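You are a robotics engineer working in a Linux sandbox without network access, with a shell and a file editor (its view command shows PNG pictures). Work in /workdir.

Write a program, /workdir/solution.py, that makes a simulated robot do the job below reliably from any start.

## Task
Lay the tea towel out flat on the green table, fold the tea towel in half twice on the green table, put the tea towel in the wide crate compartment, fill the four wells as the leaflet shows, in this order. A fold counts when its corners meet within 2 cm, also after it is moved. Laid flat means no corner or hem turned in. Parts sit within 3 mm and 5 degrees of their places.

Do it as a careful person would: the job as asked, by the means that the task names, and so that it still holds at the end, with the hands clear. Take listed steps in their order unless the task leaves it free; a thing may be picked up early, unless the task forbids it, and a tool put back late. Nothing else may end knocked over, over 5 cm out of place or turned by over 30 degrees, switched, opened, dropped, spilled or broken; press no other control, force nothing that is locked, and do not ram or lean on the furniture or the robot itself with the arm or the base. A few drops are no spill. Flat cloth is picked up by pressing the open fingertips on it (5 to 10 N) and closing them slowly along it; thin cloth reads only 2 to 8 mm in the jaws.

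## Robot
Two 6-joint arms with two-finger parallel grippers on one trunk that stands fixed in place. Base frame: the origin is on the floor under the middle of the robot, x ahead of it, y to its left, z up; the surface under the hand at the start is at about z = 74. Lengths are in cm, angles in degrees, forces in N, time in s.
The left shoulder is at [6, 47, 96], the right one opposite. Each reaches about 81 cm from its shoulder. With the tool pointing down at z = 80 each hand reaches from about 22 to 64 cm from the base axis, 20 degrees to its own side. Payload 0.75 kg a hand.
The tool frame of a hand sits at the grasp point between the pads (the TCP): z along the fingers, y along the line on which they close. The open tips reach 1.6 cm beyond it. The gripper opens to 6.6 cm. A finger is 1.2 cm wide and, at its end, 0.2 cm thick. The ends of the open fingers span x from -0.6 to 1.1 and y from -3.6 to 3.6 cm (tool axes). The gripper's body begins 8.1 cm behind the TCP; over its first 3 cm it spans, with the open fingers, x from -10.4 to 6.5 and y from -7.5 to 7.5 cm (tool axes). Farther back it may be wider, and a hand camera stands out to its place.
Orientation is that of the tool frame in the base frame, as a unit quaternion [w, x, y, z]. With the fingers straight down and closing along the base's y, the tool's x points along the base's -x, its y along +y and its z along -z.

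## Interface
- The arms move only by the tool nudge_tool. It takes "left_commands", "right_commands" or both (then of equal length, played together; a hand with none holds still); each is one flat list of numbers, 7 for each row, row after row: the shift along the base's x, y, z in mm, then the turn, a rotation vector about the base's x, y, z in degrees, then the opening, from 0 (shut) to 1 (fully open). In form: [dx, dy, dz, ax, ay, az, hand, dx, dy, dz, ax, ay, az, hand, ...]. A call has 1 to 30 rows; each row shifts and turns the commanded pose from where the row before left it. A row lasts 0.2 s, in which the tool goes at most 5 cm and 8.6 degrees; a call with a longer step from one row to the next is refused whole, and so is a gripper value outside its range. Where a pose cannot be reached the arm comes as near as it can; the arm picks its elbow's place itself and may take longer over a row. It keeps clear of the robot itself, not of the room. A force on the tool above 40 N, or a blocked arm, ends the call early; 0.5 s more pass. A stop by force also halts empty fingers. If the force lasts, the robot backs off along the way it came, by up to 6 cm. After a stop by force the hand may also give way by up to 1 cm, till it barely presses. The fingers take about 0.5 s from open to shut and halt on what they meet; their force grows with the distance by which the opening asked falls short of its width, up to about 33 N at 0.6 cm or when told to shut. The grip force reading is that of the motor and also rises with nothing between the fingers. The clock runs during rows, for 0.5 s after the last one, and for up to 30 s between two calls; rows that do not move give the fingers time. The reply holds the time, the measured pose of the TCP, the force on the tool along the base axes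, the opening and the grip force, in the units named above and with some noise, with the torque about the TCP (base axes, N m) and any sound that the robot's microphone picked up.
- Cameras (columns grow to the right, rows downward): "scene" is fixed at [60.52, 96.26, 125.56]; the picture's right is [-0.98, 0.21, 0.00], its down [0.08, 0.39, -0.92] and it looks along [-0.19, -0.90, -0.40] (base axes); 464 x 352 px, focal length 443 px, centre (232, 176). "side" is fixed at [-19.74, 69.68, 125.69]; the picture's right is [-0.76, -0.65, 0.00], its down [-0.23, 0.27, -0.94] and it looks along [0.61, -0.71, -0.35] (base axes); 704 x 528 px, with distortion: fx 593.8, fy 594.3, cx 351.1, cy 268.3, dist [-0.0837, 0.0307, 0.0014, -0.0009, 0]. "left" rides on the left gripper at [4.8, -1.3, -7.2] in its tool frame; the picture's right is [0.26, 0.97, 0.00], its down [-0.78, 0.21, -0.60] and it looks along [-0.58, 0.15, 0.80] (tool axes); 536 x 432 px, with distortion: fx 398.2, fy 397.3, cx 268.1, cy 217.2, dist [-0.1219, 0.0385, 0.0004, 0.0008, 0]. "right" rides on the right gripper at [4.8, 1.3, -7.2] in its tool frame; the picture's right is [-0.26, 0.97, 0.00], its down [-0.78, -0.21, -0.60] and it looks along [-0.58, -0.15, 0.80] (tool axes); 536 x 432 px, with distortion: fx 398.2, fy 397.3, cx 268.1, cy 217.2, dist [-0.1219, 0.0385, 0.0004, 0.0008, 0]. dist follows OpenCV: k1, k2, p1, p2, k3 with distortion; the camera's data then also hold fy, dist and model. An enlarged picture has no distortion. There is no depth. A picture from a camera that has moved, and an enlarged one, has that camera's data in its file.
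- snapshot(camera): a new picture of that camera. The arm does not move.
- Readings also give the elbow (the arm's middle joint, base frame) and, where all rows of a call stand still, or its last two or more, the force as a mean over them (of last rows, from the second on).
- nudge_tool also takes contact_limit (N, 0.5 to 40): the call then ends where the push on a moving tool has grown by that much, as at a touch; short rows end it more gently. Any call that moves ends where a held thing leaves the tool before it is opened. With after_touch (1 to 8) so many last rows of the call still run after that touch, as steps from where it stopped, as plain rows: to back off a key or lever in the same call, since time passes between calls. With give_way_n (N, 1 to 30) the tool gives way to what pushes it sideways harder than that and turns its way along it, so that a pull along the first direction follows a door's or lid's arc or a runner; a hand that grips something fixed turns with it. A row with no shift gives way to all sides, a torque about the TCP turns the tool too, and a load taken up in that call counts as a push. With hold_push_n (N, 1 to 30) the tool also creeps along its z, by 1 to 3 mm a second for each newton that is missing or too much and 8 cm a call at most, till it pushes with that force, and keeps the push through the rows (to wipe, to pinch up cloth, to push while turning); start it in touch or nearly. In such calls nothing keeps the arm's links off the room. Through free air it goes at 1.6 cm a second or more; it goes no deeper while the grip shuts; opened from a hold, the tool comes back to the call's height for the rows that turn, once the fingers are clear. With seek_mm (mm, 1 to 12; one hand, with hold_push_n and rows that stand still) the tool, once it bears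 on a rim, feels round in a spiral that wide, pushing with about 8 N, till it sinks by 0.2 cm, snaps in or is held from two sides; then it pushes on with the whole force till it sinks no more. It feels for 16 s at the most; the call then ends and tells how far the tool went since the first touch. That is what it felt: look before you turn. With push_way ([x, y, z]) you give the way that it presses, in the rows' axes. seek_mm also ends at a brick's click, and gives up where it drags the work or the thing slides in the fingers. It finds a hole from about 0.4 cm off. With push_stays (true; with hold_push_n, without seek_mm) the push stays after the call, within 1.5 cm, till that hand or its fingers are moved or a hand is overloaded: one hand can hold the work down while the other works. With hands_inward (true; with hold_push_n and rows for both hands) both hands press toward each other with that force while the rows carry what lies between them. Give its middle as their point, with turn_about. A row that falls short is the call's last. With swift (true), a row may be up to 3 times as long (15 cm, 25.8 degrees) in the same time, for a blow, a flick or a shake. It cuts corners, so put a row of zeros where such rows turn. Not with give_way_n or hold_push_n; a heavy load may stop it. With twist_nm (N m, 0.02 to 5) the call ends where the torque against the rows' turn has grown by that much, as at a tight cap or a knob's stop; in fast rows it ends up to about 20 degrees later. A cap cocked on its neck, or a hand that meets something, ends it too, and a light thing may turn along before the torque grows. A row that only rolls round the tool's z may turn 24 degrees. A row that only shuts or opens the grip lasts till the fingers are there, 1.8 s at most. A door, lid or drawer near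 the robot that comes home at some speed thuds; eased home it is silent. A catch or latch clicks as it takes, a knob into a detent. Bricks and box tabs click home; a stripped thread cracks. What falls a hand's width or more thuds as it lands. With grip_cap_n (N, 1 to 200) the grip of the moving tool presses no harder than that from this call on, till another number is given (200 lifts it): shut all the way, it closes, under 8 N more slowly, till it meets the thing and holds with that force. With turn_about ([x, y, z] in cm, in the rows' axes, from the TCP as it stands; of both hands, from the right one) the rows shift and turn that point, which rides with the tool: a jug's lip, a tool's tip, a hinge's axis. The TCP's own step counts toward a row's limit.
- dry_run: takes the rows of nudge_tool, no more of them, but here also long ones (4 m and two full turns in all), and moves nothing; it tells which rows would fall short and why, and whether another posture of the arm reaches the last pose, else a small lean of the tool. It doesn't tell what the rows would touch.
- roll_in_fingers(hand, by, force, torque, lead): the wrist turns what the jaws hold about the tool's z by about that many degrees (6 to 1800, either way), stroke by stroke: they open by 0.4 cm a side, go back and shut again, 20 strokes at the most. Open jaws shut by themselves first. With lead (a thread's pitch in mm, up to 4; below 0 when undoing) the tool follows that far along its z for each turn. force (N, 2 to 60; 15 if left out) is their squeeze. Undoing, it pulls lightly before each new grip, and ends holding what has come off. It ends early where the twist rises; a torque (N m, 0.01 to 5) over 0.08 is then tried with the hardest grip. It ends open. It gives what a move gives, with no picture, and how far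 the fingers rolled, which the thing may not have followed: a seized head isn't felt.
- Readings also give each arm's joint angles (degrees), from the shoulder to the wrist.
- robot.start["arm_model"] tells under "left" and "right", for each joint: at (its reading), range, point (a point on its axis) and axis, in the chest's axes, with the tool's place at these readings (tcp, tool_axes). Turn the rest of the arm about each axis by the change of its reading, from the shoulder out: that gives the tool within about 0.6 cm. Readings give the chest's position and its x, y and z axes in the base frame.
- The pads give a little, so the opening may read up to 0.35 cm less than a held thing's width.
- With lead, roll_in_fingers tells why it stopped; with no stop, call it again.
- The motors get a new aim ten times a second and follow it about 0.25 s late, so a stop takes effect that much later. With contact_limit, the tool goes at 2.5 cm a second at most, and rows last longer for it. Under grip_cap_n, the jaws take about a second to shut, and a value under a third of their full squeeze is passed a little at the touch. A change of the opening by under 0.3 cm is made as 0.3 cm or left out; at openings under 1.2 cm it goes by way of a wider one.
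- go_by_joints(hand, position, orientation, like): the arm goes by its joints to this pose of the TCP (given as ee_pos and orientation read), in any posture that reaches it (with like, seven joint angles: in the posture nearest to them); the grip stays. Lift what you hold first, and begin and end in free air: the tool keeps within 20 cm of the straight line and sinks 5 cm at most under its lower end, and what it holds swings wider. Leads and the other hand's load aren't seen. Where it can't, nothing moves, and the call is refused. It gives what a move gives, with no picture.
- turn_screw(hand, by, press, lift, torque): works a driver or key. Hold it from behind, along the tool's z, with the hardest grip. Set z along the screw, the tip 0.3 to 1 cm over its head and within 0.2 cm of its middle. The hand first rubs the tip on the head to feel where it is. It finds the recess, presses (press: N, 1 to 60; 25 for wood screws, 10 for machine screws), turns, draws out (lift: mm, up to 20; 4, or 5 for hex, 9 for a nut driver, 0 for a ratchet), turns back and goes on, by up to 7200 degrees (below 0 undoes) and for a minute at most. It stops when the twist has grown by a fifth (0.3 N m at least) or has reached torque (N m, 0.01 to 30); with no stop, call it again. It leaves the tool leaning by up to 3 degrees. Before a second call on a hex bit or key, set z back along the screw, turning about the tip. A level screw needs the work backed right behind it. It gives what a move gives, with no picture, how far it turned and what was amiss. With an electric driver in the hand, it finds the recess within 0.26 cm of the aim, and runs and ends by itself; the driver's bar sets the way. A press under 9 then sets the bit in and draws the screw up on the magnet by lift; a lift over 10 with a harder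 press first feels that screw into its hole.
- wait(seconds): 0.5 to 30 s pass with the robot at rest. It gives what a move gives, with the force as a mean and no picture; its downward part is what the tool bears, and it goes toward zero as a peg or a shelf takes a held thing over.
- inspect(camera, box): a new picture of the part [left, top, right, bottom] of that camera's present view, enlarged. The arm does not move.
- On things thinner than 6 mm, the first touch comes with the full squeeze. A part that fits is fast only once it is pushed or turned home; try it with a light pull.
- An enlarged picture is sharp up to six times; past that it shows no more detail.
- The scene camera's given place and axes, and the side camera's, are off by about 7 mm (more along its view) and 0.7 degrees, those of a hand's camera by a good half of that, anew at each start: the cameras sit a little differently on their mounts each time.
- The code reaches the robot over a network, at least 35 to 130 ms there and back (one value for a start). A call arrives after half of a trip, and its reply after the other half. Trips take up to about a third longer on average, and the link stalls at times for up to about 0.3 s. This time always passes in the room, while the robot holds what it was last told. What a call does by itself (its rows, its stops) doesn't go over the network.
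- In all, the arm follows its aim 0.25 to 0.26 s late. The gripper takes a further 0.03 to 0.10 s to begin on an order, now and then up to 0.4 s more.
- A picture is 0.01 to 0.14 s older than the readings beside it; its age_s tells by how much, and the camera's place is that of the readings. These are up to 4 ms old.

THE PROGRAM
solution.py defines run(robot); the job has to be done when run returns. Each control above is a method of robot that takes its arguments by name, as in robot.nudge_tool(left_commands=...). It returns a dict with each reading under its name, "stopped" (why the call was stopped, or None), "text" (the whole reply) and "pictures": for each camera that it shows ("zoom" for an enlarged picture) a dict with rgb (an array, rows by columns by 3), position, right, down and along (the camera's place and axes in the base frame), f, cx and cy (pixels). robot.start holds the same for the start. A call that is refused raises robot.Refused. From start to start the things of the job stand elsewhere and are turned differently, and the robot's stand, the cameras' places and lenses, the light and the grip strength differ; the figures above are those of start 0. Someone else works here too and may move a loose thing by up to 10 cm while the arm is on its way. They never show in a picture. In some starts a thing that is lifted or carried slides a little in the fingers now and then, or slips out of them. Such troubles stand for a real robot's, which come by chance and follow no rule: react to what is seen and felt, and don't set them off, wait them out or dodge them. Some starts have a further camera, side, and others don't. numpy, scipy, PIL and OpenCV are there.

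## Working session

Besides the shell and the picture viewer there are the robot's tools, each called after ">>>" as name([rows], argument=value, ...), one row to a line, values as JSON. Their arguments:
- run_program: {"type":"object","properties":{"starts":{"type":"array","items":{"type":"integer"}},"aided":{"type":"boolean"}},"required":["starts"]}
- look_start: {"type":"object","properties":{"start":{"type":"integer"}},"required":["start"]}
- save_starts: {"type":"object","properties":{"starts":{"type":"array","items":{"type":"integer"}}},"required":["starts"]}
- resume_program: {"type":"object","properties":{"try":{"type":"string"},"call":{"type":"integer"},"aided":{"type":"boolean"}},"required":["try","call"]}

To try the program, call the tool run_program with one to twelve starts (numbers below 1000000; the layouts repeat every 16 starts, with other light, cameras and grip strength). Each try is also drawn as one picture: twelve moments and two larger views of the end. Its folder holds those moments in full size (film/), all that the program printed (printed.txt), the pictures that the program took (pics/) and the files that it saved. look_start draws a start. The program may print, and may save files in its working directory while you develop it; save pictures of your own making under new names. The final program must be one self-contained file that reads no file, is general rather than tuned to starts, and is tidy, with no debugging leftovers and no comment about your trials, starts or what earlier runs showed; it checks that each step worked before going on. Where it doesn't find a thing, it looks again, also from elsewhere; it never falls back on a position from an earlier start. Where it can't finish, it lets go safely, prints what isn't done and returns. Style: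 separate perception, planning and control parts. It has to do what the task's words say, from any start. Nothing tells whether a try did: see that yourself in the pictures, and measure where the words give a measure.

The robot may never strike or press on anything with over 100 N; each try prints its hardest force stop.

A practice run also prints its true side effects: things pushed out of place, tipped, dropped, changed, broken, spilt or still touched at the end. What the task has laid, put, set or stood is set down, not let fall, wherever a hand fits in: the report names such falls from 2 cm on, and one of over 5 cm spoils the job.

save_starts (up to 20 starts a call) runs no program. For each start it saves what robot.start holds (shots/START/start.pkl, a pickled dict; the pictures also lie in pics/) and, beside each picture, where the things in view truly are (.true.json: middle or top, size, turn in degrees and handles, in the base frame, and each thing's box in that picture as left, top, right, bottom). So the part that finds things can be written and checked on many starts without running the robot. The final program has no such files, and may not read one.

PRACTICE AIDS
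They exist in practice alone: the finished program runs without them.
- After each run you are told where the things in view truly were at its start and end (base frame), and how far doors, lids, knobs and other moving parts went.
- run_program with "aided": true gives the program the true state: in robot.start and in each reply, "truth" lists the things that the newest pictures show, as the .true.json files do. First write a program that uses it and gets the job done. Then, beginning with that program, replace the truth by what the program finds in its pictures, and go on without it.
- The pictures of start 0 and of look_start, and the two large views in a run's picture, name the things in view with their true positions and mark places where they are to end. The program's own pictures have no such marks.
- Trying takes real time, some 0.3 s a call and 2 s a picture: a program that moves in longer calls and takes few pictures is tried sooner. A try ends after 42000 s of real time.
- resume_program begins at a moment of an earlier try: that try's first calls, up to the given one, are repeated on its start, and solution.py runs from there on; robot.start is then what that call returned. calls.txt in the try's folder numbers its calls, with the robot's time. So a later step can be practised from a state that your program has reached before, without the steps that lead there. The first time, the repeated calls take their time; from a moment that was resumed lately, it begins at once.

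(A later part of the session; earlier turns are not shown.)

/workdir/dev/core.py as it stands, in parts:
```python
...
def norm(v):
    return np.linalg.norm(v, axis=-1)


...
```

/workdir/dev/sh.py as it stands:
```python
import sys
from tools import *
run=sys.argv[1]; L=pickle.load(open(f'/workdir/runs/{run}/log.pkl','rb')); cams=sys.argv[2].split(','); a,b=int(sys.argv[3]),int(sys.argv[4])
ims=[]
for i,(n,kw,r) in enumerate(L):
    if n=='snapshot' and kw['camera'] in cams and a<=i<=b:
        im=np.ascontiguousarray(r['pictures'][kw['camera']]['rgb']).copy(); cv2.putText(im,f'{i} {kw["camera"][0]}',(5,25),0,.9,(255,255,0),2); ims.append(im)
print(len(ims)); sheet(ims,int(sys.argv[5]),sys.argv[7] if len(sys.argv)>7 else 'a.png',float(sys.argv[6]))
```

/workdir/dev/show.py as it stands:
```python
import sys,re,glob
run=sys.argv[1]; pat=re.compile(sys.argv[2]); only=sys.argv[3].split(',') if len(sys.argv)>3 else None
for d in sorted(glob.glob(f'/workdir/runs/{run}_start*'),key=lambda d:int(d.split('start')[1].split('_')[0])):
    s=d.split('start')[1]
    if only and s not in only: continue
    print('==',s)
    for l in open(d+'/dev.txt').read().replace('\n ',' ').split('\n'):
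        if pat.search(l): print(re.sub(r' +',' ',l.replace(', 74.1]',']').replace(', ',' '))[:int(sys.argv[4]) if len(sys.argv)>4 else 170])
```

>>> run_program(starts=[3,5,19,21,35,37,51,53,67,69,83,85], aided=true)

```text
start 3: the program ran to its end; ended at 286 s after 159 calls; force stops 0; side effects: none; picture: runs/013_start3/film.png
truly, at the start (base frame, cm): tea towel middle [43.0, 4.9, 75.8], its own corners [[34.0, 12.2, 74.1], [42.1, 11.3, 74.1], [55.5, 14.3, 74.1], [46.7, -12.0, 74.1]], 29% lying open; green table top [55.0, -4.0, 74.0], turned 90.0 degrees; wide crate compartment top [42.0, -30.5, 74.5], turned -90.0 degrees; candle tin middle [43.8, 35.1, 76.8], turned 0.0 degrees; wax melt bar middle [58.6, 25.3, 77.7], turned -157.0 degrees; blue matchbox middle [29.1, 26.2, 76.8], turned 148.0 degrees; small oil bottle middle [48.1, 42.6, 77.8], turned -111.0 degrees; gift crate middle [42.0, -34.0, 75.8], turned -90.0 degrees
truly, at the end (base frame, cm): tea towel middle [39.6, -31.9, 75.6], its own corners [[32.5, -35.5, 74.6], [46.5, -31.2, 75.6], [49.6, -26.7, 74.6], [38.0, -39.5, 74.6]], 25% lying open; green table top [55.0, -4.0, 74.0], turned 90.0 degrees; wide crate compartment top [42.0, -30.5, 74.5], turned -90.0 degrees; candle tin middle [38.3, 48.7, 76.8], turned 17.0 degrees; wax melt bar middle [59.8, 49.9, 77.7], turned -177.0 degrees; blue matchbox middle [66.6, 41.8, 76.8], turned 175.0 degrees; small oil bottle middle [48.1, 42.6, 77.8], turned -111.0 degrees; gift crate middle [42.0, -34.0, 75.8], turned -90.0 degrees; leaflet middle [74.0, -25.0, 87.3], turned -84.0 degrees

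start 5: the program ran to its end; ended at 196 s after 135 calls; force stops 0; side effects: none; picture: runs/013_start5/film.png
truly, at the start (base frame, cm): tea towel middle [46.6, 11.8, 75.9], its own corners [[38.0, 18.8, 74.1], [46.6, 19.0, 74.1], [59.8, 20.1, 76.7], [50.5, -5.8, 74.1]], 28% lying open; green table top [54.9, -4.0, 74.0], turned 90.0 degrees; wide crate compartment top [42.0, -30.5, 74.5], turned -90.0 degrees; candle tin middle [59.0, 48.4, 76.8], turned -82.0 degrees; wax melt bar middle [28.0, 35.3, 77.7], turned -161.0 degrees; blue matchbox middle [40.6, 21.9, 76.8], turned -156.0 degrees; small oil bottle middle [34.4, 40.6, 77.8], turned -174.0 degrees
truly, at the end (base frame, cm): tea towel middle [30.0, 0.6, 74.5], its own corners [[43.2, 8.3, 74.1], [33.1, -15.6, 74.1], [28.8, -16.2, 74.1], [37.9, 5.4, 74.9]], 42% lying open; green table top [54.9, -4.0, 74.0], turned 90.0 degrees; wide crate compartment top [42.0, -30.5, 74.5], turned -90.0 degrees; candle tin middle [59.0, 48.4, 76.8], turned -82.0 degrees; wax melt bar middle [48.2, 50.2, 77.7], turned -177.0 degrees; blue matchbox middle [66.1, 38.3, 76.8], turned 170.0 degrees; small oil bottle middle [36.0, 50.1, 77.8], turned -156.0 degrees; gift crate middle [42.0, -34.0, 75.8], turned -90.0 degrees
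Traceback (most recent call last):
  File "solution.py", line 524, in run
    main(tap)
    ~~~~^^^^^
  File "solution.py", line 830, in main
    c,crease=(fold2P if how=='P' else fold2Q)(g,sense,-3.5 if kind=='T3' else -1); C=tw(g,'FOLD2'); robot.say('GAP2',C-C.mean(0))
             ~~~~~~~~~~~~~~~~~~~~~~~~~~~~~~~~^^^^^^^^^^^^^^^^^^^^^^^^^^^^^^^^^^^^
  File "solution.py", line 803, in fold2Q
    G=sure(g,make,HANDS,True); tw(g,'gripped2'); g.robot.say('GRIP2 CALL',g.robot.n)
  File "solution.py", line 692, in sure
    raise Failure('no grip')
<run_path>.Failure: no grip

start 19: the program ran to its end; ended at 244 s after 155 calls; force stops 0; side effects: none; picture: runs/013_start19/film.png
truly, at the start (base frame, cm): tea towel middle [43.0, 4.9, 75.8], its own corners [[34.0, 12.1, 74.1], [42.1, 11.3, 74.1], [55.5, 14.3, 74.1], [46.7, -12.0, 74.1]], 29% lying open; green table top [54.9, -4.0, 74.0], turned 90.0 degrees; wide crate compartment top [42.0, -30.5, 74.5], turned -90.0 degrees; candle tin middle [43.8, 35.1, 76.8], turned 0.0 degrees; wax melt bar middle [58.6, 25.2, 77.7], turned -157.0 degrees; blue matchbox middle [29.1, 26.2, 76.8], turned 148.0 degrees; small oil bottle middle [48.1, 42.6, 77.8], turned -111.0 degrees; gift crate middle [42.0, -34.0, 75.8], turned -90.0 degrees
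truly, at the end (base frame, cm): tea towel middle [32.4, 2.6, 74.2], its own corners [[44.5, 16.7, 74.2], [39.1, -13.9, 74.1], [35.8, -14.1, 74.1], [42.1, 14.9, 74.1]], 48% lying open; green table top [54.9, -4.0, 74.0], turned 90.0 degrees; wide crate compartment top [42.0, -30.5, 74.5], turned -90.0 degrees; candle tin middle [38.3, 48.8, 76.8], turned 21.0 degrees; wax melt bar middle [59.9, 49.8, 77.7], turned -178.0 degrees; blue matchbox middle [66.3, 41.8, 76.8], turned 175.0 degrees; small oil bottle middle [48.1, 42.6, 77.8], turned -111.0 degrees; gift crate middle [42.0, -34.0, 75.8], turned -90.0 degrees; leaflet middle [74.0, -25.1, 87.3], turned -84.0 degrees
Traceback (most recent call last):
  File "solution.py", line 524, in run
    main(tap)
    ~~~~^^^^^
  File "solution.py", line 830, in main
    c,crease=(fold2P if how=='P' else fold2Q)(g,sense,-3.5 if kind=='T3' else -1); C=tw(g,'FOLD2'); robot.say('GAP2',C-C.mean(0))
             ~~~~~~~~~~~~~~~~~~~~~~~~~~~~~~~~^^^^^^^^^^^^^^^^^^^^^^^^^^^^^^^^^^^^
  File "solution.py", line 797, in fold2P
    G=sure(g,make,HANDS,True); tw(g,'gripped2'); g.robot.say('GRIP2 CALL',g.robot.n)
  File "solution.py", line 692, in sure
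    raise Failure('no grip')
<run_path>.Failure: no grip

start 21: the program ran to its end; ended at 242 s after 147 calls; force stops 0; side effects: none; picture: runs/013_start21/film.png
truly, at the start (base frame, cm): tea towel middle [46.6, 11.8, 75.9], its own corners [[38.0, 18.8, 74.1], [46.6, 19.0, 74.1], [59.8, 20.1, 76.7], [50.5, -5.8, 74.1]], 28% lying open; green table top [54.9, -4.0, 74.0], turned 90.0 degrees; wide crate compartment top [42.0, -30.5, 74.5], turned -90.0 degrees; candle tin middle [59.0, 48.4, 76.8], turned -82.0 degrees; wax melt bar middle [28.0, 35.3, 77.7], turned -161.0 degrees; blue matchbox middle [40.6, 21.9, 76.8], turned -156.0 degrees; small oil bottle middle [34.4, 40.6, 77.8], turned -174.0 degrees; gift crate middle [42.0, -34.0, 75.8], turned -90.0 degrees
truly, at the end (base frame, cm): tea towel middle [40.3, -10.0, 74.9], its own corners [[36.8, -4.9, 74.1], [40.8, -9.1, 74.4], [33.8, -0.4, 76.6], [37.7, 7.8, 74.3]], 28% lying open; green table top [54.9, -4.0, 74.0], turned 90.0 degrees; wide crate compartment top [52.1, -34.1, 74.5], turned 0.0 degrees; candle tin middle [59.0, 48.4, 76.8], turned -82.0 degrees; wax melt bar middle [48.2, 50.3, 77.7], turned -175.0 degrees; blue matchbox middle [66.0, 38.5, 76.8], turned 172.0 degrees; small oil bottle middle [36.1, 50.2, 77.8], turned -154.0 degrees; gift crate middle [55.6, -34.1, 75.8], turned 0.0 degrees

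start 35: the program ran to its end; ended at 232 s after 129 calls; force stops 0; side effects: none; picture: runs/013_start35/film.png
truly, at the start (base frame, cm): tea towel middle [43.0, 4.9, 75.8], its own corners [[34.0, 12.1, 74.1], [42.1, 11.3, 74.1], [55.5, 14.3, 74.1], [46.7, -12.0, 74.1]], 29% lying open; green table top [54.9, -4.0, 74.0], turned 90.0 degrees; wide crate compartment top [42.0, -30.5, 74.5], turned -90.0 degrees; candle tin middle [43.8, 35.1, 76.8], turned 0.0 degrees; wax melt bar middle [58.6, 25.2, 77.7], turned -157.0 degrees; blue matchbox middle [29.1, 26.2, 76.8], turned 148.0 degrees; small oil bottle middle [48.1, 42.6, 77.8], turned -111.0 degrees; gift crate middle [42.0, -34.0, 75.8], turned -90.0 degrees
truly, at the end (base frame, cm): tea towel middle [45.9, 11.2, 74.2], its own corners [[43.1, 31.1, 74.1], [31.3, 3.1, 75.9], [30.9, -1.4, 74.1], [40.6, 28.0, 74.1]], 53% lying open; green table top [54.9, -4.0, 74.0], turned 90.0 degrees; wide crate compartment top [42.0, -30.5, 74.5], turned -90.0 degrees; candle tin middle [38.1, 48.8, 76.8], turned 21.0 degrees; wax melt bar middle [60.0, 49.8, 77.7], turned -178.0 degrees; blue matchbox middle [66.5, 41.8, 76.8], turned 175.0 degrees; small oil bottle middle [48.1, 42.6, 77.8], turned -111.0 degrees; gift crate middle [42.0, -34.0, 75.8], turned -90.0 degrees
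{h:make(h,k) for h in todo}; pinch(g,now,look=look); G.update(now)
                                     ~~~~~^^^^^^^^^^^^^^^^^
  File "solution.py", line 673, in pinch
    g.move({h:upright(g,h,pinch_pose(k,k['w']).p+[0,0,above],k['yaw'],k.get('least',0)) for h,k in G.items()},by_joints=True,widths={h:G[h]['w'] for h in G},ease=False,speed=20)
              ~~~~~~~^^^^^^^^^^^^^^^^^^^^^^^^^^^^^^^^^^^^^^^^^^^^^^^^^^^^^^^^^^^^^^^^^^
  File "solution.py", line 537, in upright
    raise Failure('no pose %s %s %s'%(h,p,spin))
<run_path>.Failure: no pose right [36.57 13.88 82.56] -110.53416407513907

start 37: the program ran to its end; ended at 216 s after 135 calls; force stops 0; side effects: gs crate is still touched; gs towel is still touched; picture: runs/013_start37/film.png
truly, at the start (base frame, cm): tea towel middle [46.5, 11.8, 75.9], its own corners [[38.0, 18.8, 74.1], [46.6, 19.0, 74.1], [59.7, 20.2, 76.7], [50.5, -5.7, 74.1]], 28% lying open; green table top [55.0, -4.0, 74.0], turned 90.0 degrees; wide crate compartment top [42.0, -30.5, 74.5], turned -90.0 degrees; candle tin middle [59.0, 48.4, 76.8], turned -82.0 degrees; wax melt bar middle [28.0, 35.3, 77.7], turned -161.0 degrees; blue matchbox middle [40.5, 21.9, 76.8], turned -156.0 degrees; small oil bottle middle [34.4, 40.6, 77.8], turned -174.0 degrees
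truly, at the end (base frame, cm): tea towel middle [38.8, -4.3, 74.6], its own corners [[54.4, 6.6, 74.1], [43.0, -14.7, 80.0], [42.2, -15.2, 77.0], [55.1, 1.4, 75.4]], 47% lying open; green table top [55.0, -4.0, 74.0], turned 90.0 degrees; wide crate compartment top [44.9, -25.8, 76.3], turned -70.0 degrees; candle tin middle [59.0, 48.4, 76.8], turned -82.0 degrees; wax melt bar middle [47.7, 50.3, 77.7], turned -174.0 degrees; blue matchbox middle [66.2, 38.4, 76.8], turned 174.0 degrees; small oil bottle middle [35.9, 50.2, 77.8], turned -154.0 degrees; gift crate middle [46.2, -29.2, 77.2], turned -70.0 degrees; leaflet middle [73.9, -38.2, 87.3], turned -98.0 degrees
Traceback (most recent call last):
  File "solution.py", line 524, in run
    main(tap)
    ~~~~^^^^^
  File "solution.py", line 830, in main
    c,crease=(fold2P if how=='P' else fold2Q)(g,sense,-3.5 if kind=='T3' else -1); C=tw(g,'FOLD2'); robot.say('GAP2',C-C.mean(0))
             ~~~~~~~~~~~~~~~~~~~~~~~~~~~~~~~~^^^^^^^^^^^^^^^^^^^^^^^^^^^^^^^^^^^^
  File "solution.py", line 803, in fold2Q
    G=sure(g,make,HANDS,True); tw(g,'gripped2'); g.robot.say('GRIP2 CALL',g.robot.n)
  File "solution.py", line 692, in sure
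    raise Failure('no grip')
<run_path>.Failure: no grip

start 51: the program ran to its end; ended at 272 s after 164 calls; force stops 0; side effects: gs crate is still touched; gs towel is still touched; picture: runs/013_start51/film.png
truly, at the start (base frame, cm): tea towel middle [43.0, 4.9, 75.8], its own corners [[34.0, 12.1, 74.1], [42.1, 11.3, 74.1], [55.5, 14.3, 74.1], [46.7, -12.0, 74.1]], 29% lying open; green table top [54.9, -4.0, 74.0], turned 90.0 degrees; wide crate compartment top [42.0, -30.5, 74.5], turned -90.0 degrees; candle tin middle [43.8, 35.1, 76.8], turned 0.0 degrees; wax melt bar middle [58.6, 25.2, 77.7], turned -157.0 degrees; blue matchbox middle [29.1, 26.2, 76.8], turned 148.0 degrees; small oil bottle middle [48.1, 42.6, 77.8], turned -111.0 degrees; gift crate middle [42.0, -34.0, 75.8], turned -90.0 degrees
truly, at the end (base frame, cm): tea towel middle [39.5, -4.6, 74.5], its own corners [[53.2, 9.1, 74.1], [44.7, -16.1, 78.7], [44.2, -16.3, 76.5], [54.0, 4.2, 75.1]], 49% lying open; green table top [54.9, -4.0, 74.0], turned 90.0 degrees; wide crate compartment top [45.7, -28.0, 75.7], turned -61.0 degrees; candle tin middle [38.1, 49.0, 76.8], turned 21.0 degrees; wax melt bar middle [59.8, 49.8, 77.7], turned -177.0 degrees; blue matchbox middle [66.3, 41.8, 76.8], turned 174.0 degrees; small oil bottle middle [48.1, 42.6, 77.8], turned -111.0 degrees; gift crate middle [47.4, -31.1, 76.7], turned -61.0 degrees; leaflet middle [74.8, -24.6, 87.3], turned -83.0 degrees
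Traceback (most recent call last):
  File "solution.py", line 524, in run
    main(tap)
    ~~~~^^^^^
  File "solution.py", line 830, in main
    c,crease=(fold2P if how=='P' else fold2Q)(g,sense,-3.5 if kind=='T3' else -1); C=tw(g,'FOLD2'); robot.say('GAP2',C-C.mean(0))
             ~~~~~~~~~~~~~~~~~~~~~~~~~~~~~~~~^^^^^^^^^^^^^^^^^^^^^^^^^^^^^^^^^^^^
  File "solution.py", line 803, in fold2Q
    G=sure(g,make,HANDS,True); tw(g,'gripped2'); g.robot.say('GRIP2 CALL',g.robot.n)
  File "solution.py", line 692, in sure
    raise Failure('no grip')
<run_path>.Failure: no grip

start 53: the program ran to its end; ended at 107 s after 50 calls; force stops 0; side effects: none; picture: runs/013_start53/film.png
truly, at the start (base frame, cm): tea towel middle [46.6, 11.8, 75.9], its own corners [[38.0, 18.8, 74.1], [46.6, 19.0, 74.1], [59.8, 20.1, 76.7], [50.5, -5.8, 74.1]], 28% lying open; green table top [54.9, -4.0, 74.0], turned 90.0 degrees; wide crate compartment top [42.0, -30.5, 74.5], turned -90.0 degrees; candle tin middle [59.0, 48.4, 76.8], turned -82.0 degrees; wax melt bar middle [28.0, 35.3, 77.7], turned -161.0 degrees; blue matchbox middle [40.6, 21.9, 76.8], turned -156.0 degrees; small oil bottle middle [34.4, 40.6, 77.8], turned -174.0 degrees
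truly, at the end (base frame, cm): tea towel middle [41.8, 8.6, 74.1], its own corners [[56.6, -14.9, 74.1], [26.0, -12.2, 74.1], [26.7, 31.4, 74.1], [57.8, 30.1, 74.3]], 97% lying open; green table top [54.9, -4.0, 74.0], turned 90.0 degrees; candle tin middle [59.0, 48.4, 76.8], turned -82.0 degrees; wax melt bar middle [48.2, 50.2, 77.7], turned -176.0 degrees; blue matchbox middle [66.0, 38.4, 76.8], turned 173.0 degrees; small oil bottle middle [33.2, 40.7, 77.8], turned -166.0 degrees
solution.py", line 782, in fold1
    G=sure(g,make,HANDS); tw(g,'gripped'); robot.say('GRIP1 CALL',robot.n)
  File "solution.py", line 687, in sure
    now={h:make(h,k) for h in todo}; pinch(g,now,look=look); G.update(now)
           ~~~~^^^^^
  File "solution.py", line 781, in make
    return arch(g,h,(far-u*(2.5+.4*k) if h=='left' else near+u*(2.5+.4*k))+v*sense*short,heading(v),5.4,0,0)
  File "solution.py", line 638, in arch
    if best is None: raise Failure('no pinch %s %s'%(h,c))
                     ^^^^^^^^^^^^^^^^^^^^^^^^^^^^^^^^^^^^^
<run_path>.Failure: no pinch right [28.87 10.44]

start 67: the program ran to its end; ended at 321 s after 195 calls; force stops 0; side effects: none; picture: runs/013_start67/film.png
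truly, at the start (base frame, cm): tea towel middle [43.0, 4.9, 75.8], its own corners [[34.0, 12.1, 74.1], [42.1, 11.3, 74.1], [55.5, 14.3, 74.1], [46.7, -12.0, 74.1]], 29% lying open; green table top [54.9, -4.0, 74.0], turned 90.0 degrees; wide crate compartment top [42.0, -30.5, 74.5], turned -90.0 degrees; candle tin middle [43.8, 35.1, 76.8], turned 0.0 degrees; wax melt bar middle [58.6, 25.2, 77.7], turned -157.0 degrees; blue matchbox middle [29.1, 26.2, 76.8], turned 148.0 degrees; small oil bottle middle [48.1, 42.6, 77.8], turned -111.0 degrees
truly, at the end (base frame, cm): tea towel middle [41.9, -31.5, 75.3], its own corners [[32.3, -40.7, 74.6], [31.3, -37.3, 76.0], [31.4, -38.5, 75.0], [30.0, -34.1, 75.6]], 26% lying open; green table top [54.9, -4.0, 74.0], turned 90.0 degrees; wide crate compartment top [42.0, -30.5, 74.5], turned -90.0 degrees; candle tin middle [38.5, 48.8, 76.8], turned 21.0 degrees; wax melt bar middle [59.9, 49.8, 77.7], turned -178.0 degrees; blue matchbox middle [66.2, 41.9, 76.8], turned 175.0 degrees; small oil bottle middle [48.1, 42.6, 77.8], turned -111.0 degrees; gift crate middle [42.0, -34.0, 75.8], turned -90.0 degrees; leaflet middle [74.0, -25.1, 87.3], turned -84.0 degrees

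start 69: the program ran to its end; ended at 179 s after 96 calls; force stops 0; side effects: none; picture: runs/013_start69/film.png
truly, at the start (base frame, cm): tea towel middle [46.6, 11.8, 75.9], its own corners [[38.0, 18.8, 74.1], [46.6, 19.0, 74.1], [59.8, 20.1, 76.7], [50.5, -5.8, 74.1]], 28% lying open; green table top [54.9, -4.0, 74.0], turned 90.0 degrees; wide crate compartment top [42.0, -30.5, 74.5], turned -90.0 degrees; candle tin middle [59.0, 48.4, 76.8], turned -82.0 degrees; wax melt bar middle [28.0, 35.3, 77.7], turned -161.0 degrees; blue matchbox middle [40.6, 21.9, 76.8], turned -156.0 degrees; small oil bottle middle [34.4, 40.6, 77.8], turned -174.0 degrees; gift crate middle [42.0, -34.0, 75.8], turned -90.0 degrees
truly, at the end (base frame, cm): tea towel middle [37.8, -3.4, 74.2], its own corners [[52.7, 9.6, 74.1], [43.0, -19.3, 74.3], [42.4, -19.5, 74.3], [53.4, 5.2, 75.3]], 52% lying open; green table top [54.9, -4.0, 74.0], turned 90.0 degrees; wide crate compartment top [42.0, -30.5, 74.5], turned -90.0 degrees; candle tin middle [59.0, 48.4, 76.8], turned -82.0 degrees; wax melt bar middle [48.2, 50.4, 77.7], turned -175.0 degrees; blue matchbox middle [66.1, 38.3, 76.8], turned 173.0 degrees; small oil bottle middle [36.2, 50.3, 77.8], turned -154.0 degrees; gift crate middle [42.0, -34.0, 75.8], turned -90.0 degrees; leaflet middle [73.3, -38.4, 87.3], turned -97.0 degrees
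    ~~~~^^^^^
  File "solution.py", line 795, in make
    if (h=='right')==(sense>0): return edge(g,h,m,heading(-u),3+.3*k,4.8,-90,step=.2,plow=1)
                                       ~~~~^^^^^^^^^^^^^^^^^^^^^^^^^^^^^^^^^^^^^^^^^^^^^^^^^
  File "solution.py", line 699, in edge
    G=arch(g,h,e-along(out)*(inner-w/2),out,w,0,want); G.update(inner=inner,spot=G['at'],**kw); return fit(g,h,G)
  File "solution.py", line 638, in arch
    if best is None: raise Failure('no pinch %s %s'%(h,c))
                     ^^^^^^^^^^^^^^^^^^^^^^^^^^^^^^^^^^^^^
<run_path>.Failure: no pinch left [47.32 -5.78]

start 83: the program ran to its end; ended at 242 s after 146 calls; force stops 1, the hardest at 88 N; side effects: gs towel is still touched; picture: runs/013_start83/film.png
truly, at the start (base frame, cm): tea towel middle [43.0, 4.9, 75.8], its own corners [[34.0, 12.2, 74.1], [42.1, 11.3, 74.1], [55.5, 14.3, 74.1], [46.7, -12.0, 74.1]], 29% lying open; green table top [55.0, -4.0, 74.0], turned 90.0 degrees; wide crate compartment top [42.0, -30.5, 74.5], turned -90.0 degrees; candle tin middle [43.8, 35.1, 76.8], turned 0.0 degrees; wax melt bar middle [58.6, 25.3, 77.7], turned -157.0 degrees; blue matchbox middle [29.1, 26.2, 76.8], turned 148.0 degrees; small oil bottle middle [48.1, 42.6, 77.8], turned -111.0 degrees; gift crate middle [42.0, -34.0, 75.8], turned -90.0 degrees
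truly, at the end (base frame, cm): tea towel middle [51.1, 9.3, 74.3], its own corners [[54.8, 27.3, 74.1], [38.7, 5.5, 74.1], [38.1, 1.7, 74.1], [49.2, 26.7, 74.1]], 47% lying open; green table top [55.0, -4.0, 74.0], turned 90.0 degrees; wide crate compartment top [42.0, -30.5, 74.5], turned -90.0 degrees; candle tin middle [38.1, 48.7, 76.8], turned 21.0 degrees; wax melt bar middle [60.0, 49.6, 77.7], turned -176.0 degrees; blue matchbox middle [66.6, 41.7, 76.8], turned 175.0 degrees; small oil bottle middle [48.1, 42.6, 77.8], turned -111.0 degrees; leaflet middle [74.0, -25.0, 87.3], turned -84.0 degrees; gift crate middle [42.0, -34.0, 75.8], turned -90.0 degrees
in pinch
    g.move({h:pinch_pose(dict(k,step=0),.4,z+2.8) for h,k in G.items()},speed=7,ease=False)
    ~~~~~~^^^^^^^^^^^^^^^^^^^^^^^^^^^^^^^^^^^^^^^^^^^^^^^^^^^^^^^^^^^^^^^^^^^^^^^^^^^^^^^^^
  File "solution.py", line 466, in move
    fine = {h: np.array([self.goal[h]] + self.track(h, poses, counts, by_joints)) for h, poses in paths.items()}
                                         ~~~~~~~~~~^^^^^^^^^^^^^^^^^^^^^^^^^^^^^
  File "solution.py", line 457, in track
    raise Failure(f"the {hand} hand cannot reach {np.round(goal.p)}")
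<run_path>.Failure: the right hand cannot reach [54. -5. 79.]

start 85: the program ran to its end; ended at 172 s after 96 calls; force stops 0; side effects: none; picture: runs/013_start85/film.png
truly, at the start (base frame, cm): tea towel middle [46.6, 11.8, 75.9], its own corners [[38.0, 18.8, 74.1], [46.6, 19.0, 74.1], [59.8, 20.1, 76.7], [50.5, -5.8, 74.1]], 28% lying open; green table top [54.9, -4.0, 74.0], turned 90.0 degrees; wide crate compartment top [42.0, -30.5, 74.5], turned -90.0 degrees; candle tin middle [59.0, 48.4, 76.8], turned -82.0 degrees; wax melt bar middle [28.0, 35.3, 77.7], turned -161.0 degrees; blue matchbox middle [40.6, 21.9, 76.8], turned -156.0 degrees; small oil bottle middle [34.4, 40.6, 77.8], turned -174.0 degrees; gift crate middle [42.0, -34.0, 75.8], turned -90.0 degrees
truly, at the end (base frame, cm): tea towel middle [38.5, -2.7, 74.2], its own corners [[53.5, 9.8, 74.1], [43.3, -19.3, 74.3], [42.8, -19.5, 74.3], [54.9, 5.4, 74.9]], 52% lying open; green table top [54.9, -4.0, 74.0], turned 90.0 degrees; wide crate compartment top [42.0, -30.5, 74.5], turned -90.0 degrees; candle tin middle [59.0, 48.4, 76.8], turned -82.0 degrees; wax melt bar middle [47.8, 50.4, 77.7], turned -175.0 degrees; blue matchbox middle [66.0, 38.4, 76.8], turned 172.0 degrees; small oil bottle middle [36.1, 50.2, 77.8], turned -155.0 degrees; gift crate middle [42.0, -34.0, 75.8], turned -90.0 degrees; leaflet middle [73.3, -38.4, 87.3], turned -97.0 degrees
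    ~~~~^^^^^
  File "solution.py", line 795, in make
    if (h=='right')==(sense>0): return edge(g,h,m,heading(-u),3+.3*k,4.8,-90,step=.2,plow=1)
                                       ~~~~^^^^^^^^^^^^^^^^^^^^^^^^^^^^^^^^^^^^^^^^^^^^^^^^^
  File "solution.py", line 699, in edge
    G=arch(g,h,e-along(out)*(inner-w/2),out,w,0,want); G.update(inner=inner,spot=G['at'],**kw); return fit(g,h,G)
  File "solution.py", line 638, in arch
    if best is None: raise Failure('no pinch %s %s'%(h,c))
                     ^^^^^^^^^^^^^^^^^^^^^^^^^^^^^^^^^^^^^
<run_path>.Failure: no pinch left [48.07 -5.67]
```

```bash
cd /workdir; python3 dev/show.py 013 'variant|GAP1|lay[23]|TRY|NOTE' 3,5,19,21,35,37,69,83 150
```

```text
== 3
[21 44s 109r] variant P 1 T1
[29 62s 233r] TRY 0 {'left': (0.18 4.8 3) 'right': (0.18 4.8 0)}
[41 85s 418r] TRY 0 {'right': (0.18 4.8 9)}
[52 104s 548r] lay2 open 0.97 top 75.5 [[58.4 -17.3] [27.9 -14.2] [28.1 27.9 75.5] [58.2 28.0]]
[58 117s 619r] TRY 0 {'left': (0.18 4.8 0) 'right': (0.2 4.8 0)}
[69 135s 741r] lay3 open 0.99 top 75.7 [[58.4 -15.6] [28.0 -14.5] [27.0 29.1 75.7] [57.7 29.4]]
[76 149s 808r] TRY 0 {'left': (0.22 5.4 15) 'right': (0.28 5.4 9)}
[88 173s 977r] GAP1 [1.7 3.2] [0.4 4.8]
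[98 186s 1049r] GAP1 [2. 3.1] [1.1 4.7]
[106 197s 1113r] GAP1 [2.1 2.9] [1.7 4.5]
[114 206s 1181r] GAP1 [2.5 2.6] [2.2 4.4]
[123 222s 1272r] TRY 0 {'left': (0.24 5.4 21) 'right': (0.34 4.8 -24)}
[142 264s 1625r] TRY 0 {'right': (0.28 5.6 0)}
== 5
[19 41s 108r] variant Q -1 T1
[27 59s 235r] TRY 0 {'left': (0.13 4.8 6) 'right': (0.2 4.2 12)}
[39 84s 421r] TRY 0 {'right': (0.22 4.8 12)}
[50 103s 561r] lay2 open 0.99 top 75.2 [[57.5 -15.8] [26.6 -13.8] [27.1 30.4 74.9] [57.1 28.3]]
[56 115s 619r] NOTE nudge_tool ['stopped: stopped in row 6 (right hand): the held thing left the tool; the commanded pose is now the measured one']
[57 116s 632r] TRY 0 {'left': (0.22 5.4 21) 'right': (0.31 5.4 0)}
[69 136s 765r] GAP1 [-2.6 -5.7] [-3.6 -2.4]
[80 150s 839r] GAP1 [-2.7 -5.9] [-4. -1.8]
[88 161s 904r] GAP1 [-3.6 -5.1] [-4.2 -1.3]
[95 169s 961r] GAP1 [-5.1 -3.1] [-4.3 -0.6]
[96 171s 965r] NOTE nudge_tool ['stopped: stopped in row 6 (left hand): the arm was blocked (hand on the other arm); the commanded pose is now the mea
[97 173s 975r] NOTE nudge_tool ['stopped: stopped in row 6 (left hand): the arm was blocked (hand on the other arm); the commanded pose is now the mea
[98 174s 985r] NOTE nudge_tool ['stopped: stopped in row 4 (left hand): the arm was blocked (hand on the other arm); the commanded pose is now the mea
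[99 176s 999r] NOTE nudge_tool ["left hand out of reach approached as far as the arm can: row 2 (row 2: the arm would meet the robot's body; short by 
[100 177s 1004r] NOTE nudge_tool ["left hand out of reach approached as far as the arm can: row 2 (row 2: the arm would meet the robot's body; short b
[102 177s 1006r] TRY 0 {'left': (0.0 4.8 0) 'right': (0.0 4.8 0)}
[106 179s 1014r] NOTE nudge_tool ["left hand out of reach approached as far as the arm can: row 1 (row 1: the arm would meet the robot's body; short b
[107 180s 1019r] NOTE nudge_tool ["stopped: stopped in row 6 (left hand): the arm was blocked (hand on the robot's body); the commanded pose is now th
[108 181s 1021r] NOTE nudge_tool ['stopped: stopped in row 1 (left hand): the arm was blocked (hand on the other arm); the commanded pose is now the m
[109 182s 1023r] NOTE nudge_tool ['stopped: stopped in row 1 (left hand): the arm was blocked (hand on the other arm); the commanded pose is now the m
[110 183s 1027r] NOTE nudge_tool ["stopped: stopped in row 4 (left hand): the arm was blocked (arm near the robot's body); the commanded pose is now t
[112 183s 1030r] TRY 1 {'left': (0.0 5.1 0) 'right': (0.0 5.1 0)}
[116 185s 1036r] NOTE nudge_tool ["stopped: stopped in row 2 (left hand): the arm was blocked (hand on the robot's body); the commanded pose is now th
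[117 186s 1039r] NOTE nudge_tool ["left hand out of reach approached as far as the arm can: row 1 (row 1: the arm would meet the robot's body; short b
[118 187s 1041r] NOTE nudge_tool ["left hand out of reach approached as far as the arm can: row 1 (row 1: the arm would meet the robot's body; short b
[119 187s 1044r] NOTE nudge_tool ["left hand out of reach approached as far as the arm can: row 1 (row 1: the arm would meet the robot's body; short b
[120 189s 1047r] NOTE nudge_tool ["left hand out of reach approached as far as the arm can: row 1 (row 1: the arm would meet the robot's body; short b
[122 189s 1050r] TRY 2 {'left': (0.0 5.4 0) 'right': (0.0 5.4 0)}
[126 191s 1057r] NOTE nudge_tool ['left hand out of reach approached as far as the arm can: row 1 (row 1: the arm would meet the other arm; short by 4
[127 192s 1061r] NOTE nudge_tool ["stopped: stopped in row 6 (left hand): the arm was blocked (hand on the robot's body); the commanded pose is now th
[128 193s 1063r] NOTE nudge_tool ['stopped: stopped in row 1 (left hand): the arm was blocked (hand on the other arm); the commanded pose is now the m
[129 194s 1065r] NOTE nudge_tool ['stopped: stopped in row 1 (left hand): the arm was blocked (hand on the other arm); the commanded pose is now the m
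[130 195s 1068r] NOTE nudge_tool ["stopped: stopped in row 4 (left hand): the arm was blocked (arm near the robot's body); the commanded pose is now t
[132 195s 1071r] TRY 3 {'left': (0.0 5.7 0) 'right': (0.0 5.7 0)}
== 19
[21 44s 118r] variant P -1 T2
[29 67s 284r] TRY 0 {'left': (0.17 4.8 3) 'right': (0.17 4.8 0)}
[43 92s 485r] TRY 0 {'right': (0.21 4.6 15)}
[54 117s 655r] lay2 open 0.91 top 76.1 [[58.3 -15.9] [27.2 -14.9] [26.7 28.2] [52.2 28.6 75.0]]
[60 130s 723r] TRY 0 {'left': (0.21 4.8 0) 'right': (0.21 4.8 0)}
[71 154s 888r] lay3 open 0.97 top 75.2 [[57.8 -14.9] [27.1 -13.6] [26.2 29.8] [57.0 30.4]]
[77 170s 1036r] TRY 0 {'left': (0.21 5.4 18) 'right': (0.21 5.4 0)}
[89 190s 1194r] GAP1 [-2.1 -2.1] [-3. -1.1]
[99 202s 1261r] GAP1 [-2.2 -2. ] [-3.2 -0.6]
[107 213s 1337r] GAP1 [-2.3 -1.9] [-3.3 -0.4]
[115 222s 1416r] GAP1 [-2.4 -1.8] [-3.3 -0.2]
[117 225s 1426r] NOTE nudge_tool ["right hand out of reach approached as far as the arm can: row 1 (row 1: the arm would meet the robot's body; short 
[118 226s 1430r] NOTE nudge_tool ["right hand out of reach approached as far as the arm can: row 1 (row 1: the arm would meet the robot's body; short 
[119 227s 1432r] NOTE nudge_tool ["right hand out of reach approached as far as the arm can: row 1 (row 1: the arm would meet the robot's body; short 
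[120 228s 1439r] NOTE nudge_tool ["right hand out of reach approached as far as the arm can: row 2 (row 2: the arm would meet the robot's body; short 
[122 228s 1442r] TRY 0 {'left': (0.0 4.8 0) 'right': (0.0 5.4 20)}
[127 230s 1452r] NOTE nudge_tool ["right hand out of reach approached as far as the arm can: row 2 (row 2: the arm would meet the robot's body; short 
[128 231s 1454r] NOTE nudge_tool ["right hand out of reach approached as far as the arm can: row 1 (row 1: the arm would meet the robot's body; short 
[129 232s 1456r] NOTE nudge_tool ["right hand out of reach approached as far as the arm can: row 1 (row 1: the arm would meet the robot's body; short 
[130 233s 1462r] NOTE nudge_tool ["right hand out of reach approached as far as the arm can: row 3 (row 3: the arm would meet the robot's body; short 
[132 233s 1464r] TRY 1 {'left': (0.0 4.8 0) 'right': (0.0 5.4 20)}
[137 236s 1472r] NOTE nudge_tool ["right hand out of reach approached as far as the arm can: row 2 (row 2: the arm would meet the robot's body; short 
[138 236s 1474r] NOTE nudge_tool ["right hand out of reach approached as far as the arm can: row 1 (row 1: the arm would meet the robot's body; short 
[139 237s 1476r] NOTE nudge_tool ["right hand out of reach approached as far as the arm can: row 1 (row 1: the arm would meet the robot's body; short 
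[140 239s 1485r] NOTE nudge_tool ["right hand out of reach approached as far as the arm can: row 2 (row 2: the arm would meet the robot's body; short 
[142 239s 1487r] TRY 2 {'left': (0.0 4.8 0) 'right': (0.0 5.4 20)}
[147 241s 1496r] NOTE nudge_tool ["right hand out of reach approached as far as the arm can: row 2 (row 2: the arm would meet the robot's body; short 
[148 242s 1499r] NOTE nudge_tool ["right hand out of reach approached as far as the arm can: row 1 (row 1: the arm would meet the robot's body; short 
[149 242s 1501r] NOTE nudge_tool ["right hand out of reach approached as far as the arm can: row 1 (row 1: the arm would meet the robot's body; short 
[150 244s 1507r] NOTE nudge_tool ["right hand out of reach approached as far as the arm can: row 2 (row 2: the arm would meet the robot's body; short 
[152 244s 1509r] TRY 3 {'left': (0.0 4.8 0) 'right': (0.0 5.4 20)}
== 21
[19 43s 114r] variant Q 1 T2
[27 57s 201r] TRY 0 {'left': (0.12 4.8 6) 'right': (0.24 4.2 12)}
[39 82s 389r] TRY 0 {'right': (0.22 4.8 15)}
[50 101s 521r] lay2 open 0.99 top 75.6 [[57.2 -16.0] [26.5 -13.4] [27.2 30.2 75.5] [58.4 29.4 74.2]]
[56 112s 578r] NOTE nudge_tool ['stopped: stopped in row 6 (right hand): the held thing left the tool; the commanded pose is now the measured one']
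[57 114s 590r] TRY 0 {'left': (0.24 5.4 15) 'right': (0.26 5.4 18)}
[69 134s 724r] GAP1 [-1. 0.3] [1.1 0.1]
[79 147s 784r] GAP1 [-1. 0.2] [1. 0.2]
[87 158s 848r] GAP1 [-0.8 0.2] [1. 0.2]
[95 168s 910r] GAP1 [-0.9 0.1] [0.9 0.3]
[103 179s 978r] TRY 0 {'left': (0.19 4.8 18) 'right': (0.26 4.8 27)}
[130 220s 1284r] TRY 0 {'right': (0.61 5.6 0)}
== 35
[21 43s 114r] variant P 1 T3
[29 65s 282r] TRY 0 {'left': (0.0 4.8 3) 'right': (0.2 4.8 0)}
[37 80s 404r] TRY 1 {'left': (0.2 5.2 6)}
[49 104s 614r] TRY 0 {'right': (0.24 4.8 18)}
[60 123s 751r] lay2 open 0.99 top 75.4 [[57.6 -14.6] [27.3 -13.2] [25.3 30.1] [56.1 30.1]]
[66 137s 828r] TRY 0 {'left': (0.2 4.8 0) 'right': (0.2 4.8 0)}
[77 155s 954r] lay3 open 0.99 top 75.5 [[57.2 -16.9] [26.9 -13.9] [27.3 29.0] [57.5 28.2]]
[84 172s 1068r] TRY 0 {'left': (0.0 5.4 18) 'right': (0.24 5.4 9)}
[90 177s 1112r] NOTE nudge_tool ['left hand out of reach approached as far as the arm can: row 3 (row 3: the arm would meet the other arm; short by 0.
[92 181s 1148r] TRY 1 {'left': (0.2 5.4 15)}
[104 201s 1297r] GAP1 [1.4 3.7] [-1.4 4.6]
[115 214s 1374r] GAP1 [1.8 3.5] [-0.7 4.6]
[122 224s 1434r] GAP1 [2.1 3.4] [-0.2 4.6]
[129 232s 1493r] GAP1 [2.5 3.1] [0.4 4.5]
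== 37
[19 43s 112r] variant Q -1 T3
[27 61s 232r] TRY 0 {'left': (0.13 4.8 6) 'right': (0.18 4.2 12)}
[41 87s 430r] TRY 0 {'right': (0.18 4.6 12)}
[52 106s 569r] lay2 open 0.99 top 75.2 [[57.0 -16.0] [26.2 -13.6] [27.5 30.9 74.4] [58.8 29.0]]
[59 124s 685r] TRY 0 {'left': (0.21 5.4 21) 'right': (0.26 5.4 3)}
[71 144s 827r] GAP1 [ 3.3 -4.2] [-1. -4.5]
[82 158s 895r] GAP1 [ 2.6 -4.8] [-1.7 -4.2]
[89 168s 942r] GAP1 [ 1.9 -5.2] [-1.7 -3.1]
[97 178s 1002r] GAP1 [ 1.1 -5.2] [-0.4 0. ]
[99 182s 1012r] NOTE nudge_tool ["left hand out of reach approached as far as the arm can: row 3 (row 3: the arm would meet the robot's body; short by
[100 183s 1015r] NOTE nudge_tool ["left hand out of reach approached as far as the arm can: row 1 (row 1: the arm would meet the robot's body; short b
[101 184s 1017r] NOTE nudge_tool ["left hand out of reach approached as far as the arm can: row 1 (row 1: the arm would meet the robot's body; short b
[104 185s 1037r] TRY 0 {'left': (0.0 4.8 3) 'right': (0.89 4.8 0)}
[114 196s 1161r] TRY 1 {'left': (0.0 5.1 0)}
[124 206s 1287r] TRY 2 {'left': (0.0 5.4 0)}
[130 212s 1354r] NOTE nudge_tool ["left hand out of reach approached as far as the arm can: row 5 (row 5: the arm would meet the robot's body; short b
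[133 216s 1403r] TRY 3 {'left': (0.0 5.7 0)}
== 69
[19 41s 109r] variant P -1 T2
[27 60s 246r] TRY 0 {'left': (0.18 4.8 6) 'right': (0.22 4.2 12)}
[40 85s 445r] TRY 0 {'right': (0.22 4.6 18)}
[51 104s 591r] lay2 open 0.99 top 75.1 [[56.8 -14.8] [26.1 -12.5] [26.4 31.1] [57.5 29.9]]
[58 126s 732r] TRY 0 {'left': (0.22 5.4 18) 'right': (0.25 5.4 6)}
[70 146s 866r] GAP1 [ 2.1 -3.7] [-0.9 -3.9]
[81 160s 933r] GAP1 [ 1.8 -4.1] [-1.3 -3.7]
[88 169s 980r] GAP1 [ 1.3 -4.2] [-1.7 -3.6]
[96 179s 1051r] GAP1 [ 0.7 -4.4] [-0.6 -0.2]
== 83
[21 43s 110r] variant Q 1 T3
[29 56s 199r] TRY 0 {'left': (0.2 4.8 3) 'right': (0.2 4.8 0)}
[43 82s 409r] TRY 0 {'right': (0.23 4.8 18)}
[54 102s 544r] lay2 open 0.99 top 75.3 [[58.1 -16.2] [27.1 -14.1] [26.8 28.3] [57.4 29.0]]
[59 115s 613r] TRY 0 {'left': (0.0 4.8 0) 'right': (0.23 4.8 0)}
[66 123s 679r] TRY 1 {'left': (0.0 5.2 0)}
[74 133s 761r] TRY 2 {'left': (0.23 5.4 0)}
[85 152s 883r] lay3 open 0.99 top 75.4 [[57.7 -12.8] [27.1 -14.0] [23.2 29.1] [53.7 32.0]]
[92 170s 1000r] NOTE nudge_tool ['stopped: stopped in row 3 (right hand): the held thing left the tool; the commanded pose is now the measured one']
[92 170s 1000r] TRY 0 {'left': (0.23 5.4 3) 'right': (0.23 5.4 6)}
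[104 189s 1169r] GAP1 [4.5 3.5] [-0.6 5.6]
[114 202s 1251r] GAP1 [4.9 2.8] [1.1 5.7]
[122 213s 1317r] GAP1 [5.2 1.7] [2.3 5. ]
[130 222s 1381r] GAP1 [5.4 0.7] [3.2 4.3]
[131 225s 1386r] NOTE nudge_tool ['stopped: stopped in row 8 (right hand): the force on the tool passed its limit at 88 N (the readings are from after
[132 226s 1393r] NOTE nudge_tool ['stopped: stopped in row 6 (left hand): the arm was blocked (hand on the other arm); the commanded pose is now the m
[133 228s 1399r] NOTE nudge_tool ['stopped: stopped in row 5 (left hand): the arm was blocked (hand on the other arm); the commanded pose is now the m
[134 229s 1410r] NOTE nudge_tool ['stopped: stopped in row 4 (left hand): the arm was blocked (hand on the other arm); the commanded pose is now the m
[135 231s 1418r] NOTE nudge_tool ['stopped: stopped in row 8 (left hand): the arm was blocked (hand on the other arm); the commanded pose is now the m
[137 231s 1421r] TRY 0 {'left': (0.0 4.8 0) 'right': (0.0 4.8 12)}
[141 233s 1429r] NOTE nudge_tool ['stopped: stopped in row 4 (left hand): the arm was blocked (hand on the other arm); the commanded pose is now the m
```

```bash
cd /workdir && sed -n '/FLAT CALL/,/FOLD1 CALL/p' runs/013_start19/dev.txt | cut -c1-170
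```

```text
[71 154s 888r] FLAT CALL 71
[75 161s 914r] touch l [54.68  6.78 75.9 ] err [ 0.02  0.01 -0.08] [-0.1  0.3 -0.2] F [-2.8  2.9  6.3] op 5.4
[75 161s 914r] touch r [29.41  7.05 75.95] err [-0.01 -0.03  0.15] [ 0.2  0.2 -0. ] F [ -4.9 -11.4   8.8] op 5.4
[76 168s 1013r] shut l [54.7   6.72 75.96] err [ 0.03 -0.06  0.06] [-0.3  0.3 -0.2] F [0.6 0.9 6.4] op 0.21
[76 168s 1013r] shut r [29.36  7.02 75.94] err [-0.06 -0.05 -0.  ] [-0.1  0.4 -0. ] F [-2.2 -4.1  9. ] op 0.67
[77 170s 1036r] TRY 0 {'left': (0.21, 5.4, 18), 'right': (0.21, 5.4, 0)}
[78 170s 1038r] gripped open 0.9 top 78.6 [[57.7, -12.8, 74.1], [26.7, -11.3, 74.1], [26.6, 28.3, 74.1], [57.5, 28.3, 74.1]]
[78 170s 1038r] GRIP1 CALL 78
[81 176s 1098r] hung open 0.1 top 98.4 [[56.3, 19.2, 77.3], [54.2, -8.9, 77.7], [52.2, -10.5, 74.1], [53.5, 19.0, 74.8]]
[82 181s 1142r] laid l [27.93 17.86 76.53] err [-0.07  0.04 -0.07] [-0.8 -0.   0.1] F [ 3.8 -5.  -3.7] op 0.21
[82 181s 1142r] laid r [28.15 -7.72 76.62] err [0.15 0.1  0.02] [-0.  -0.1 -0.5] F [ 5.   7.5 -3.6] op 0.21
[83 181s 1143r] laid open 0.45 top 76.7 [[47.8, 20.8, 74.1], [47.1, -10.1, 74.3], [44.1, -11.2, 74.1], [45.7, 18.6, 74.1]]
[89 190s 1194r] fold1 open 0.47 top 75.7 [[47.8, 20.7, 74.1], [47.1, -10.1, 74.3], [44.1, -11.2, 74.1], [45.7, 18.6, 74.1]]
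[89 190s 1194r] GAP1 [-2.1 -2.1] [-3.  -1.1]
[93 196s 1220r] stouch l [46.01 18.69 76.03] err [0.05 0.09 0.03] [0.1 0.2 0.1] F [-5.3  3.8  6.3] op 0.0
[93 196s 1220r] stouch r [45.45 -7.9  76.08] err [ 0.12 -0.02  0.08] [-0.2 -0.  -0. ] F [-7.6 -6.5  7.2] op 0.0
[94 198s 1241r] slid {'left': array([-0.03,  0.15]), 'right': array([0.08, 0.19])}
[99 202s 1261r] fold1 open 0.47 top 75.6 [[46.1, 19.1, 74.1], [44.3, -11.9, 74.2], [41.1, -12.5, 74.1], [43.9, 17.1, 74.1]]
[99 202s 1261r] GAP1 [-2.2 -2. ] [-3.2 -0.6]
[103 208s 1291r] stouch l [44.12 17.13 75.96] err [-0.07  0.07 -0.04] [-0.1 -0.1 -0.1] F [-2.9  1.8  4.7] op 0.0
[103 208s 1291r] stouch r [42.75 -9.32 76.12] err [0.16 0.29 0.12] [ 0.4 -0.4 -0.1] F [-2.3 -1.4  3.3] op 0.0
[104 210s 1311r] slid {'left': array([-0.14,  0.09]), 'right': array([0.18, 0.25])}
[105 211s 1326r] slid {'left': array([0.07, 0.13]), 'right': array([0.13, 0.07])}
[107 213s 1337r] fold1 open 0.48 top 75.6 [[45.2, 17.9, 74.1], [41.8, -13.0, 74.1], [38.5, -13.4, 74.1], [42.9, 16.0, 74.1]]
[107 213s 1337r] GAP1 [-2.3 -1.9] [-3.3 -0.4]
[111 218s 1365r] stouch l [43.02 16.21 75.96] err [-0.16  0.24 -0.04] [0.2 0.5 0.2] F [-3.8  3.8  4.9] op 0.0
[111 218s 1365r] stouch r [ 40.17 -10.59  76.05] err [-0.03  0.02  0.05] [-0.  -0.3  0.3] F [1.1 2.9 6.9] op 0.0
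[112 220s 1388r] slid {'left': array([-0.01,  0.29]), 'right': array([0. , 0.1])}
[113 221s 1405r] slid {'left': array([0.17, 0.16]), 'right': array([ 0.04, -0.15])}
[115 222s 1416r] fold1 open 0.48 top 75.6 [[44.5, 16.7, 74.2], [39.1, -13.9, 74.1], [35.8, -14.1, 74.1], [42.1, 14.9, 74.1]]
[115 222s 1416r] GAP1 [-2.4 -1.8] [-3.3 -0.2]
[115 222s 1416r] FOLD1 CALL 115
```

```bash
cd /workdir/dev && cat > an1.py <<'E'
from tools import *
import re,sys,glob
for d in sorted(glob.glob(f'/workdir/runs/{sys.argv[1]}_start*'),key=lambda d:int(d.split('start')[1])):
  try:
    t=open(d+'/dev.txt').read(); var=re.search('variant (.*)',t)[1]; a=t.index('FLAT CALL'); pre=t[:a]; t=t[a:]
    C=lambda tag,t=t,k=0:np.array(eval(re.findall(r'\] '+tag+r' open [^\[]*(\[\[.*\]\])',t)[k]))
    F=C('lay[23]',pre,-1); g=C('gripped'); H=C('hung'); Ld=C('laid'); u=t[:t.index('GRIP1')]
    P=[np.array(x.split(),float) for x in re.findall(r'touch . \[(.*?)\]',u)]; v=F[2]+F[3]-F[0]-F[1]; v/=np.linalg.norm(v)
    print(d.split('start')[1],var,'n',u.count('TRY'),u.count('NOTE'),'off',np.array([(P[0]-(F[0]+F[3])/2)@v,(P[1]-(F[1]+F[2])/2)@v]),'pull',((g-F)@v),'| hung lat',np.array([H[0,1]-H[3,1],H[1,1]-H[2,1]]),'z',H[:,2],'| laid lat',np.array([Ld[0,1]-Ld[3,1],Ld[1,1]-Ld[2,1]]),'len',np.array([Ld[0,0]-Ld[3,0],Ld[1,0]-Ld[2,0]]))
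  except Exception as e: print(d[-8:],e)
E
python3 an1.py 013; python3 sh.py 013_start3 left,right,scene,side 69 100 5 0.7
```

```text
3 P 1 T1 n 1 0 off [1.01 0.96] pull [ 2.42  2.92 -2.4  -2.09] | hung lat [2.3 3.1] z [75.9 76.4 78.7 76.3] | laid lat [3.2 4.9] len [1.8 0.4]
5 Q -1 T1 n 1 1 off [-1.08 -1.19] pull [ 4.   4.  -2.1 -2.8] | hung lat [4.9 2.1] z [79.9 78.5 75.2 76.5] | laid lat [5.7 2.3] len [2.6 3.6]
19 P -1 T2 n 1 0 off [-0.92 -1.1 ] pull [ 2.1   2.31 -1.51 -2.11] | hung lat [0.2 1.6] z [77.3 77.7 74.1 74.8] | laid lat [2.2 1.1] len [2.1 3. ]
21 Q 1 T2 n 1 1 off [1.19 0.92] pull [ 3.69  3.98 -0.98 -3.76] | hung lat [0.6 0.5] z [77.8 77.7 77.3 79.2] | laid lat [0.3 0.1] len [-1.   1.1]
35 P 1 T3 n 2 1 off [1.21 1.04] pull [ 1.39  1.69 -2.8  -2.9 ] | hung lat [1.1 3.8] z [76.  74.8 77.7 76.8] | laid lat [3.6 4.6] len [ 1.4 -1.4]
37 Q -1 T3 n 1 0 off [-1.06 -0.98] pull [ 5.38  1.19 -2.82 -1.82] | hung lat [3.1 4. ] z [78.  75.3 75.4 75.2] | laid lat [4.2 4.5] len [-3.4  1. ]
51 Q -1 T1 n 1 0 off [-0.88 -1.09] pull [ 2.1  1.5 -2.2 -2.1] | hung lat [3.  3.8] z [78.4 77.2 76.  75.8] | laid lat [4.7 4.3] len [-2.   0.2]
_start53 list index out of range
67 Q 1 T2 n 2 0 off [0.74 1.04] pull [ 2.02  3.32 -3.27 -1.98] | hung lat [1.9 2.6] z [75.6 75.7 78.2 76. ] | laid lat [2.9 1.9] len [ 1.4 -0.6]
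69 P -1 T2 n 1 0 off [-0.95 -1.04] pull [ 2.71  1.11 -2.61 -1.51] | hung lat [2.4 4.2] z [77.4 75.8 75.4 75.1] | laid lat [3.8 3.8] len [-2.1  0.9]
83 Q 1 T3 n 1 1 off [0.74 1.  ] pull [ 2.06  1.41 -2.26 -2.38] | hung lat [3.1 4.5] z [74.5 74.1 75.5 75. ] | laid lat [3.3 5.5] len [ 4.7 -0.6]
85 P -1 T3 n 1 0 off [-0.55 -1.04] pull [ 3.5  1.3 -2.4 -1.1] | hung lat [-0.1  3.6] z [78.  75.7 75.5 75.2] | laid lat [3.6 3.5] len [-2.7  0.9]
11
```

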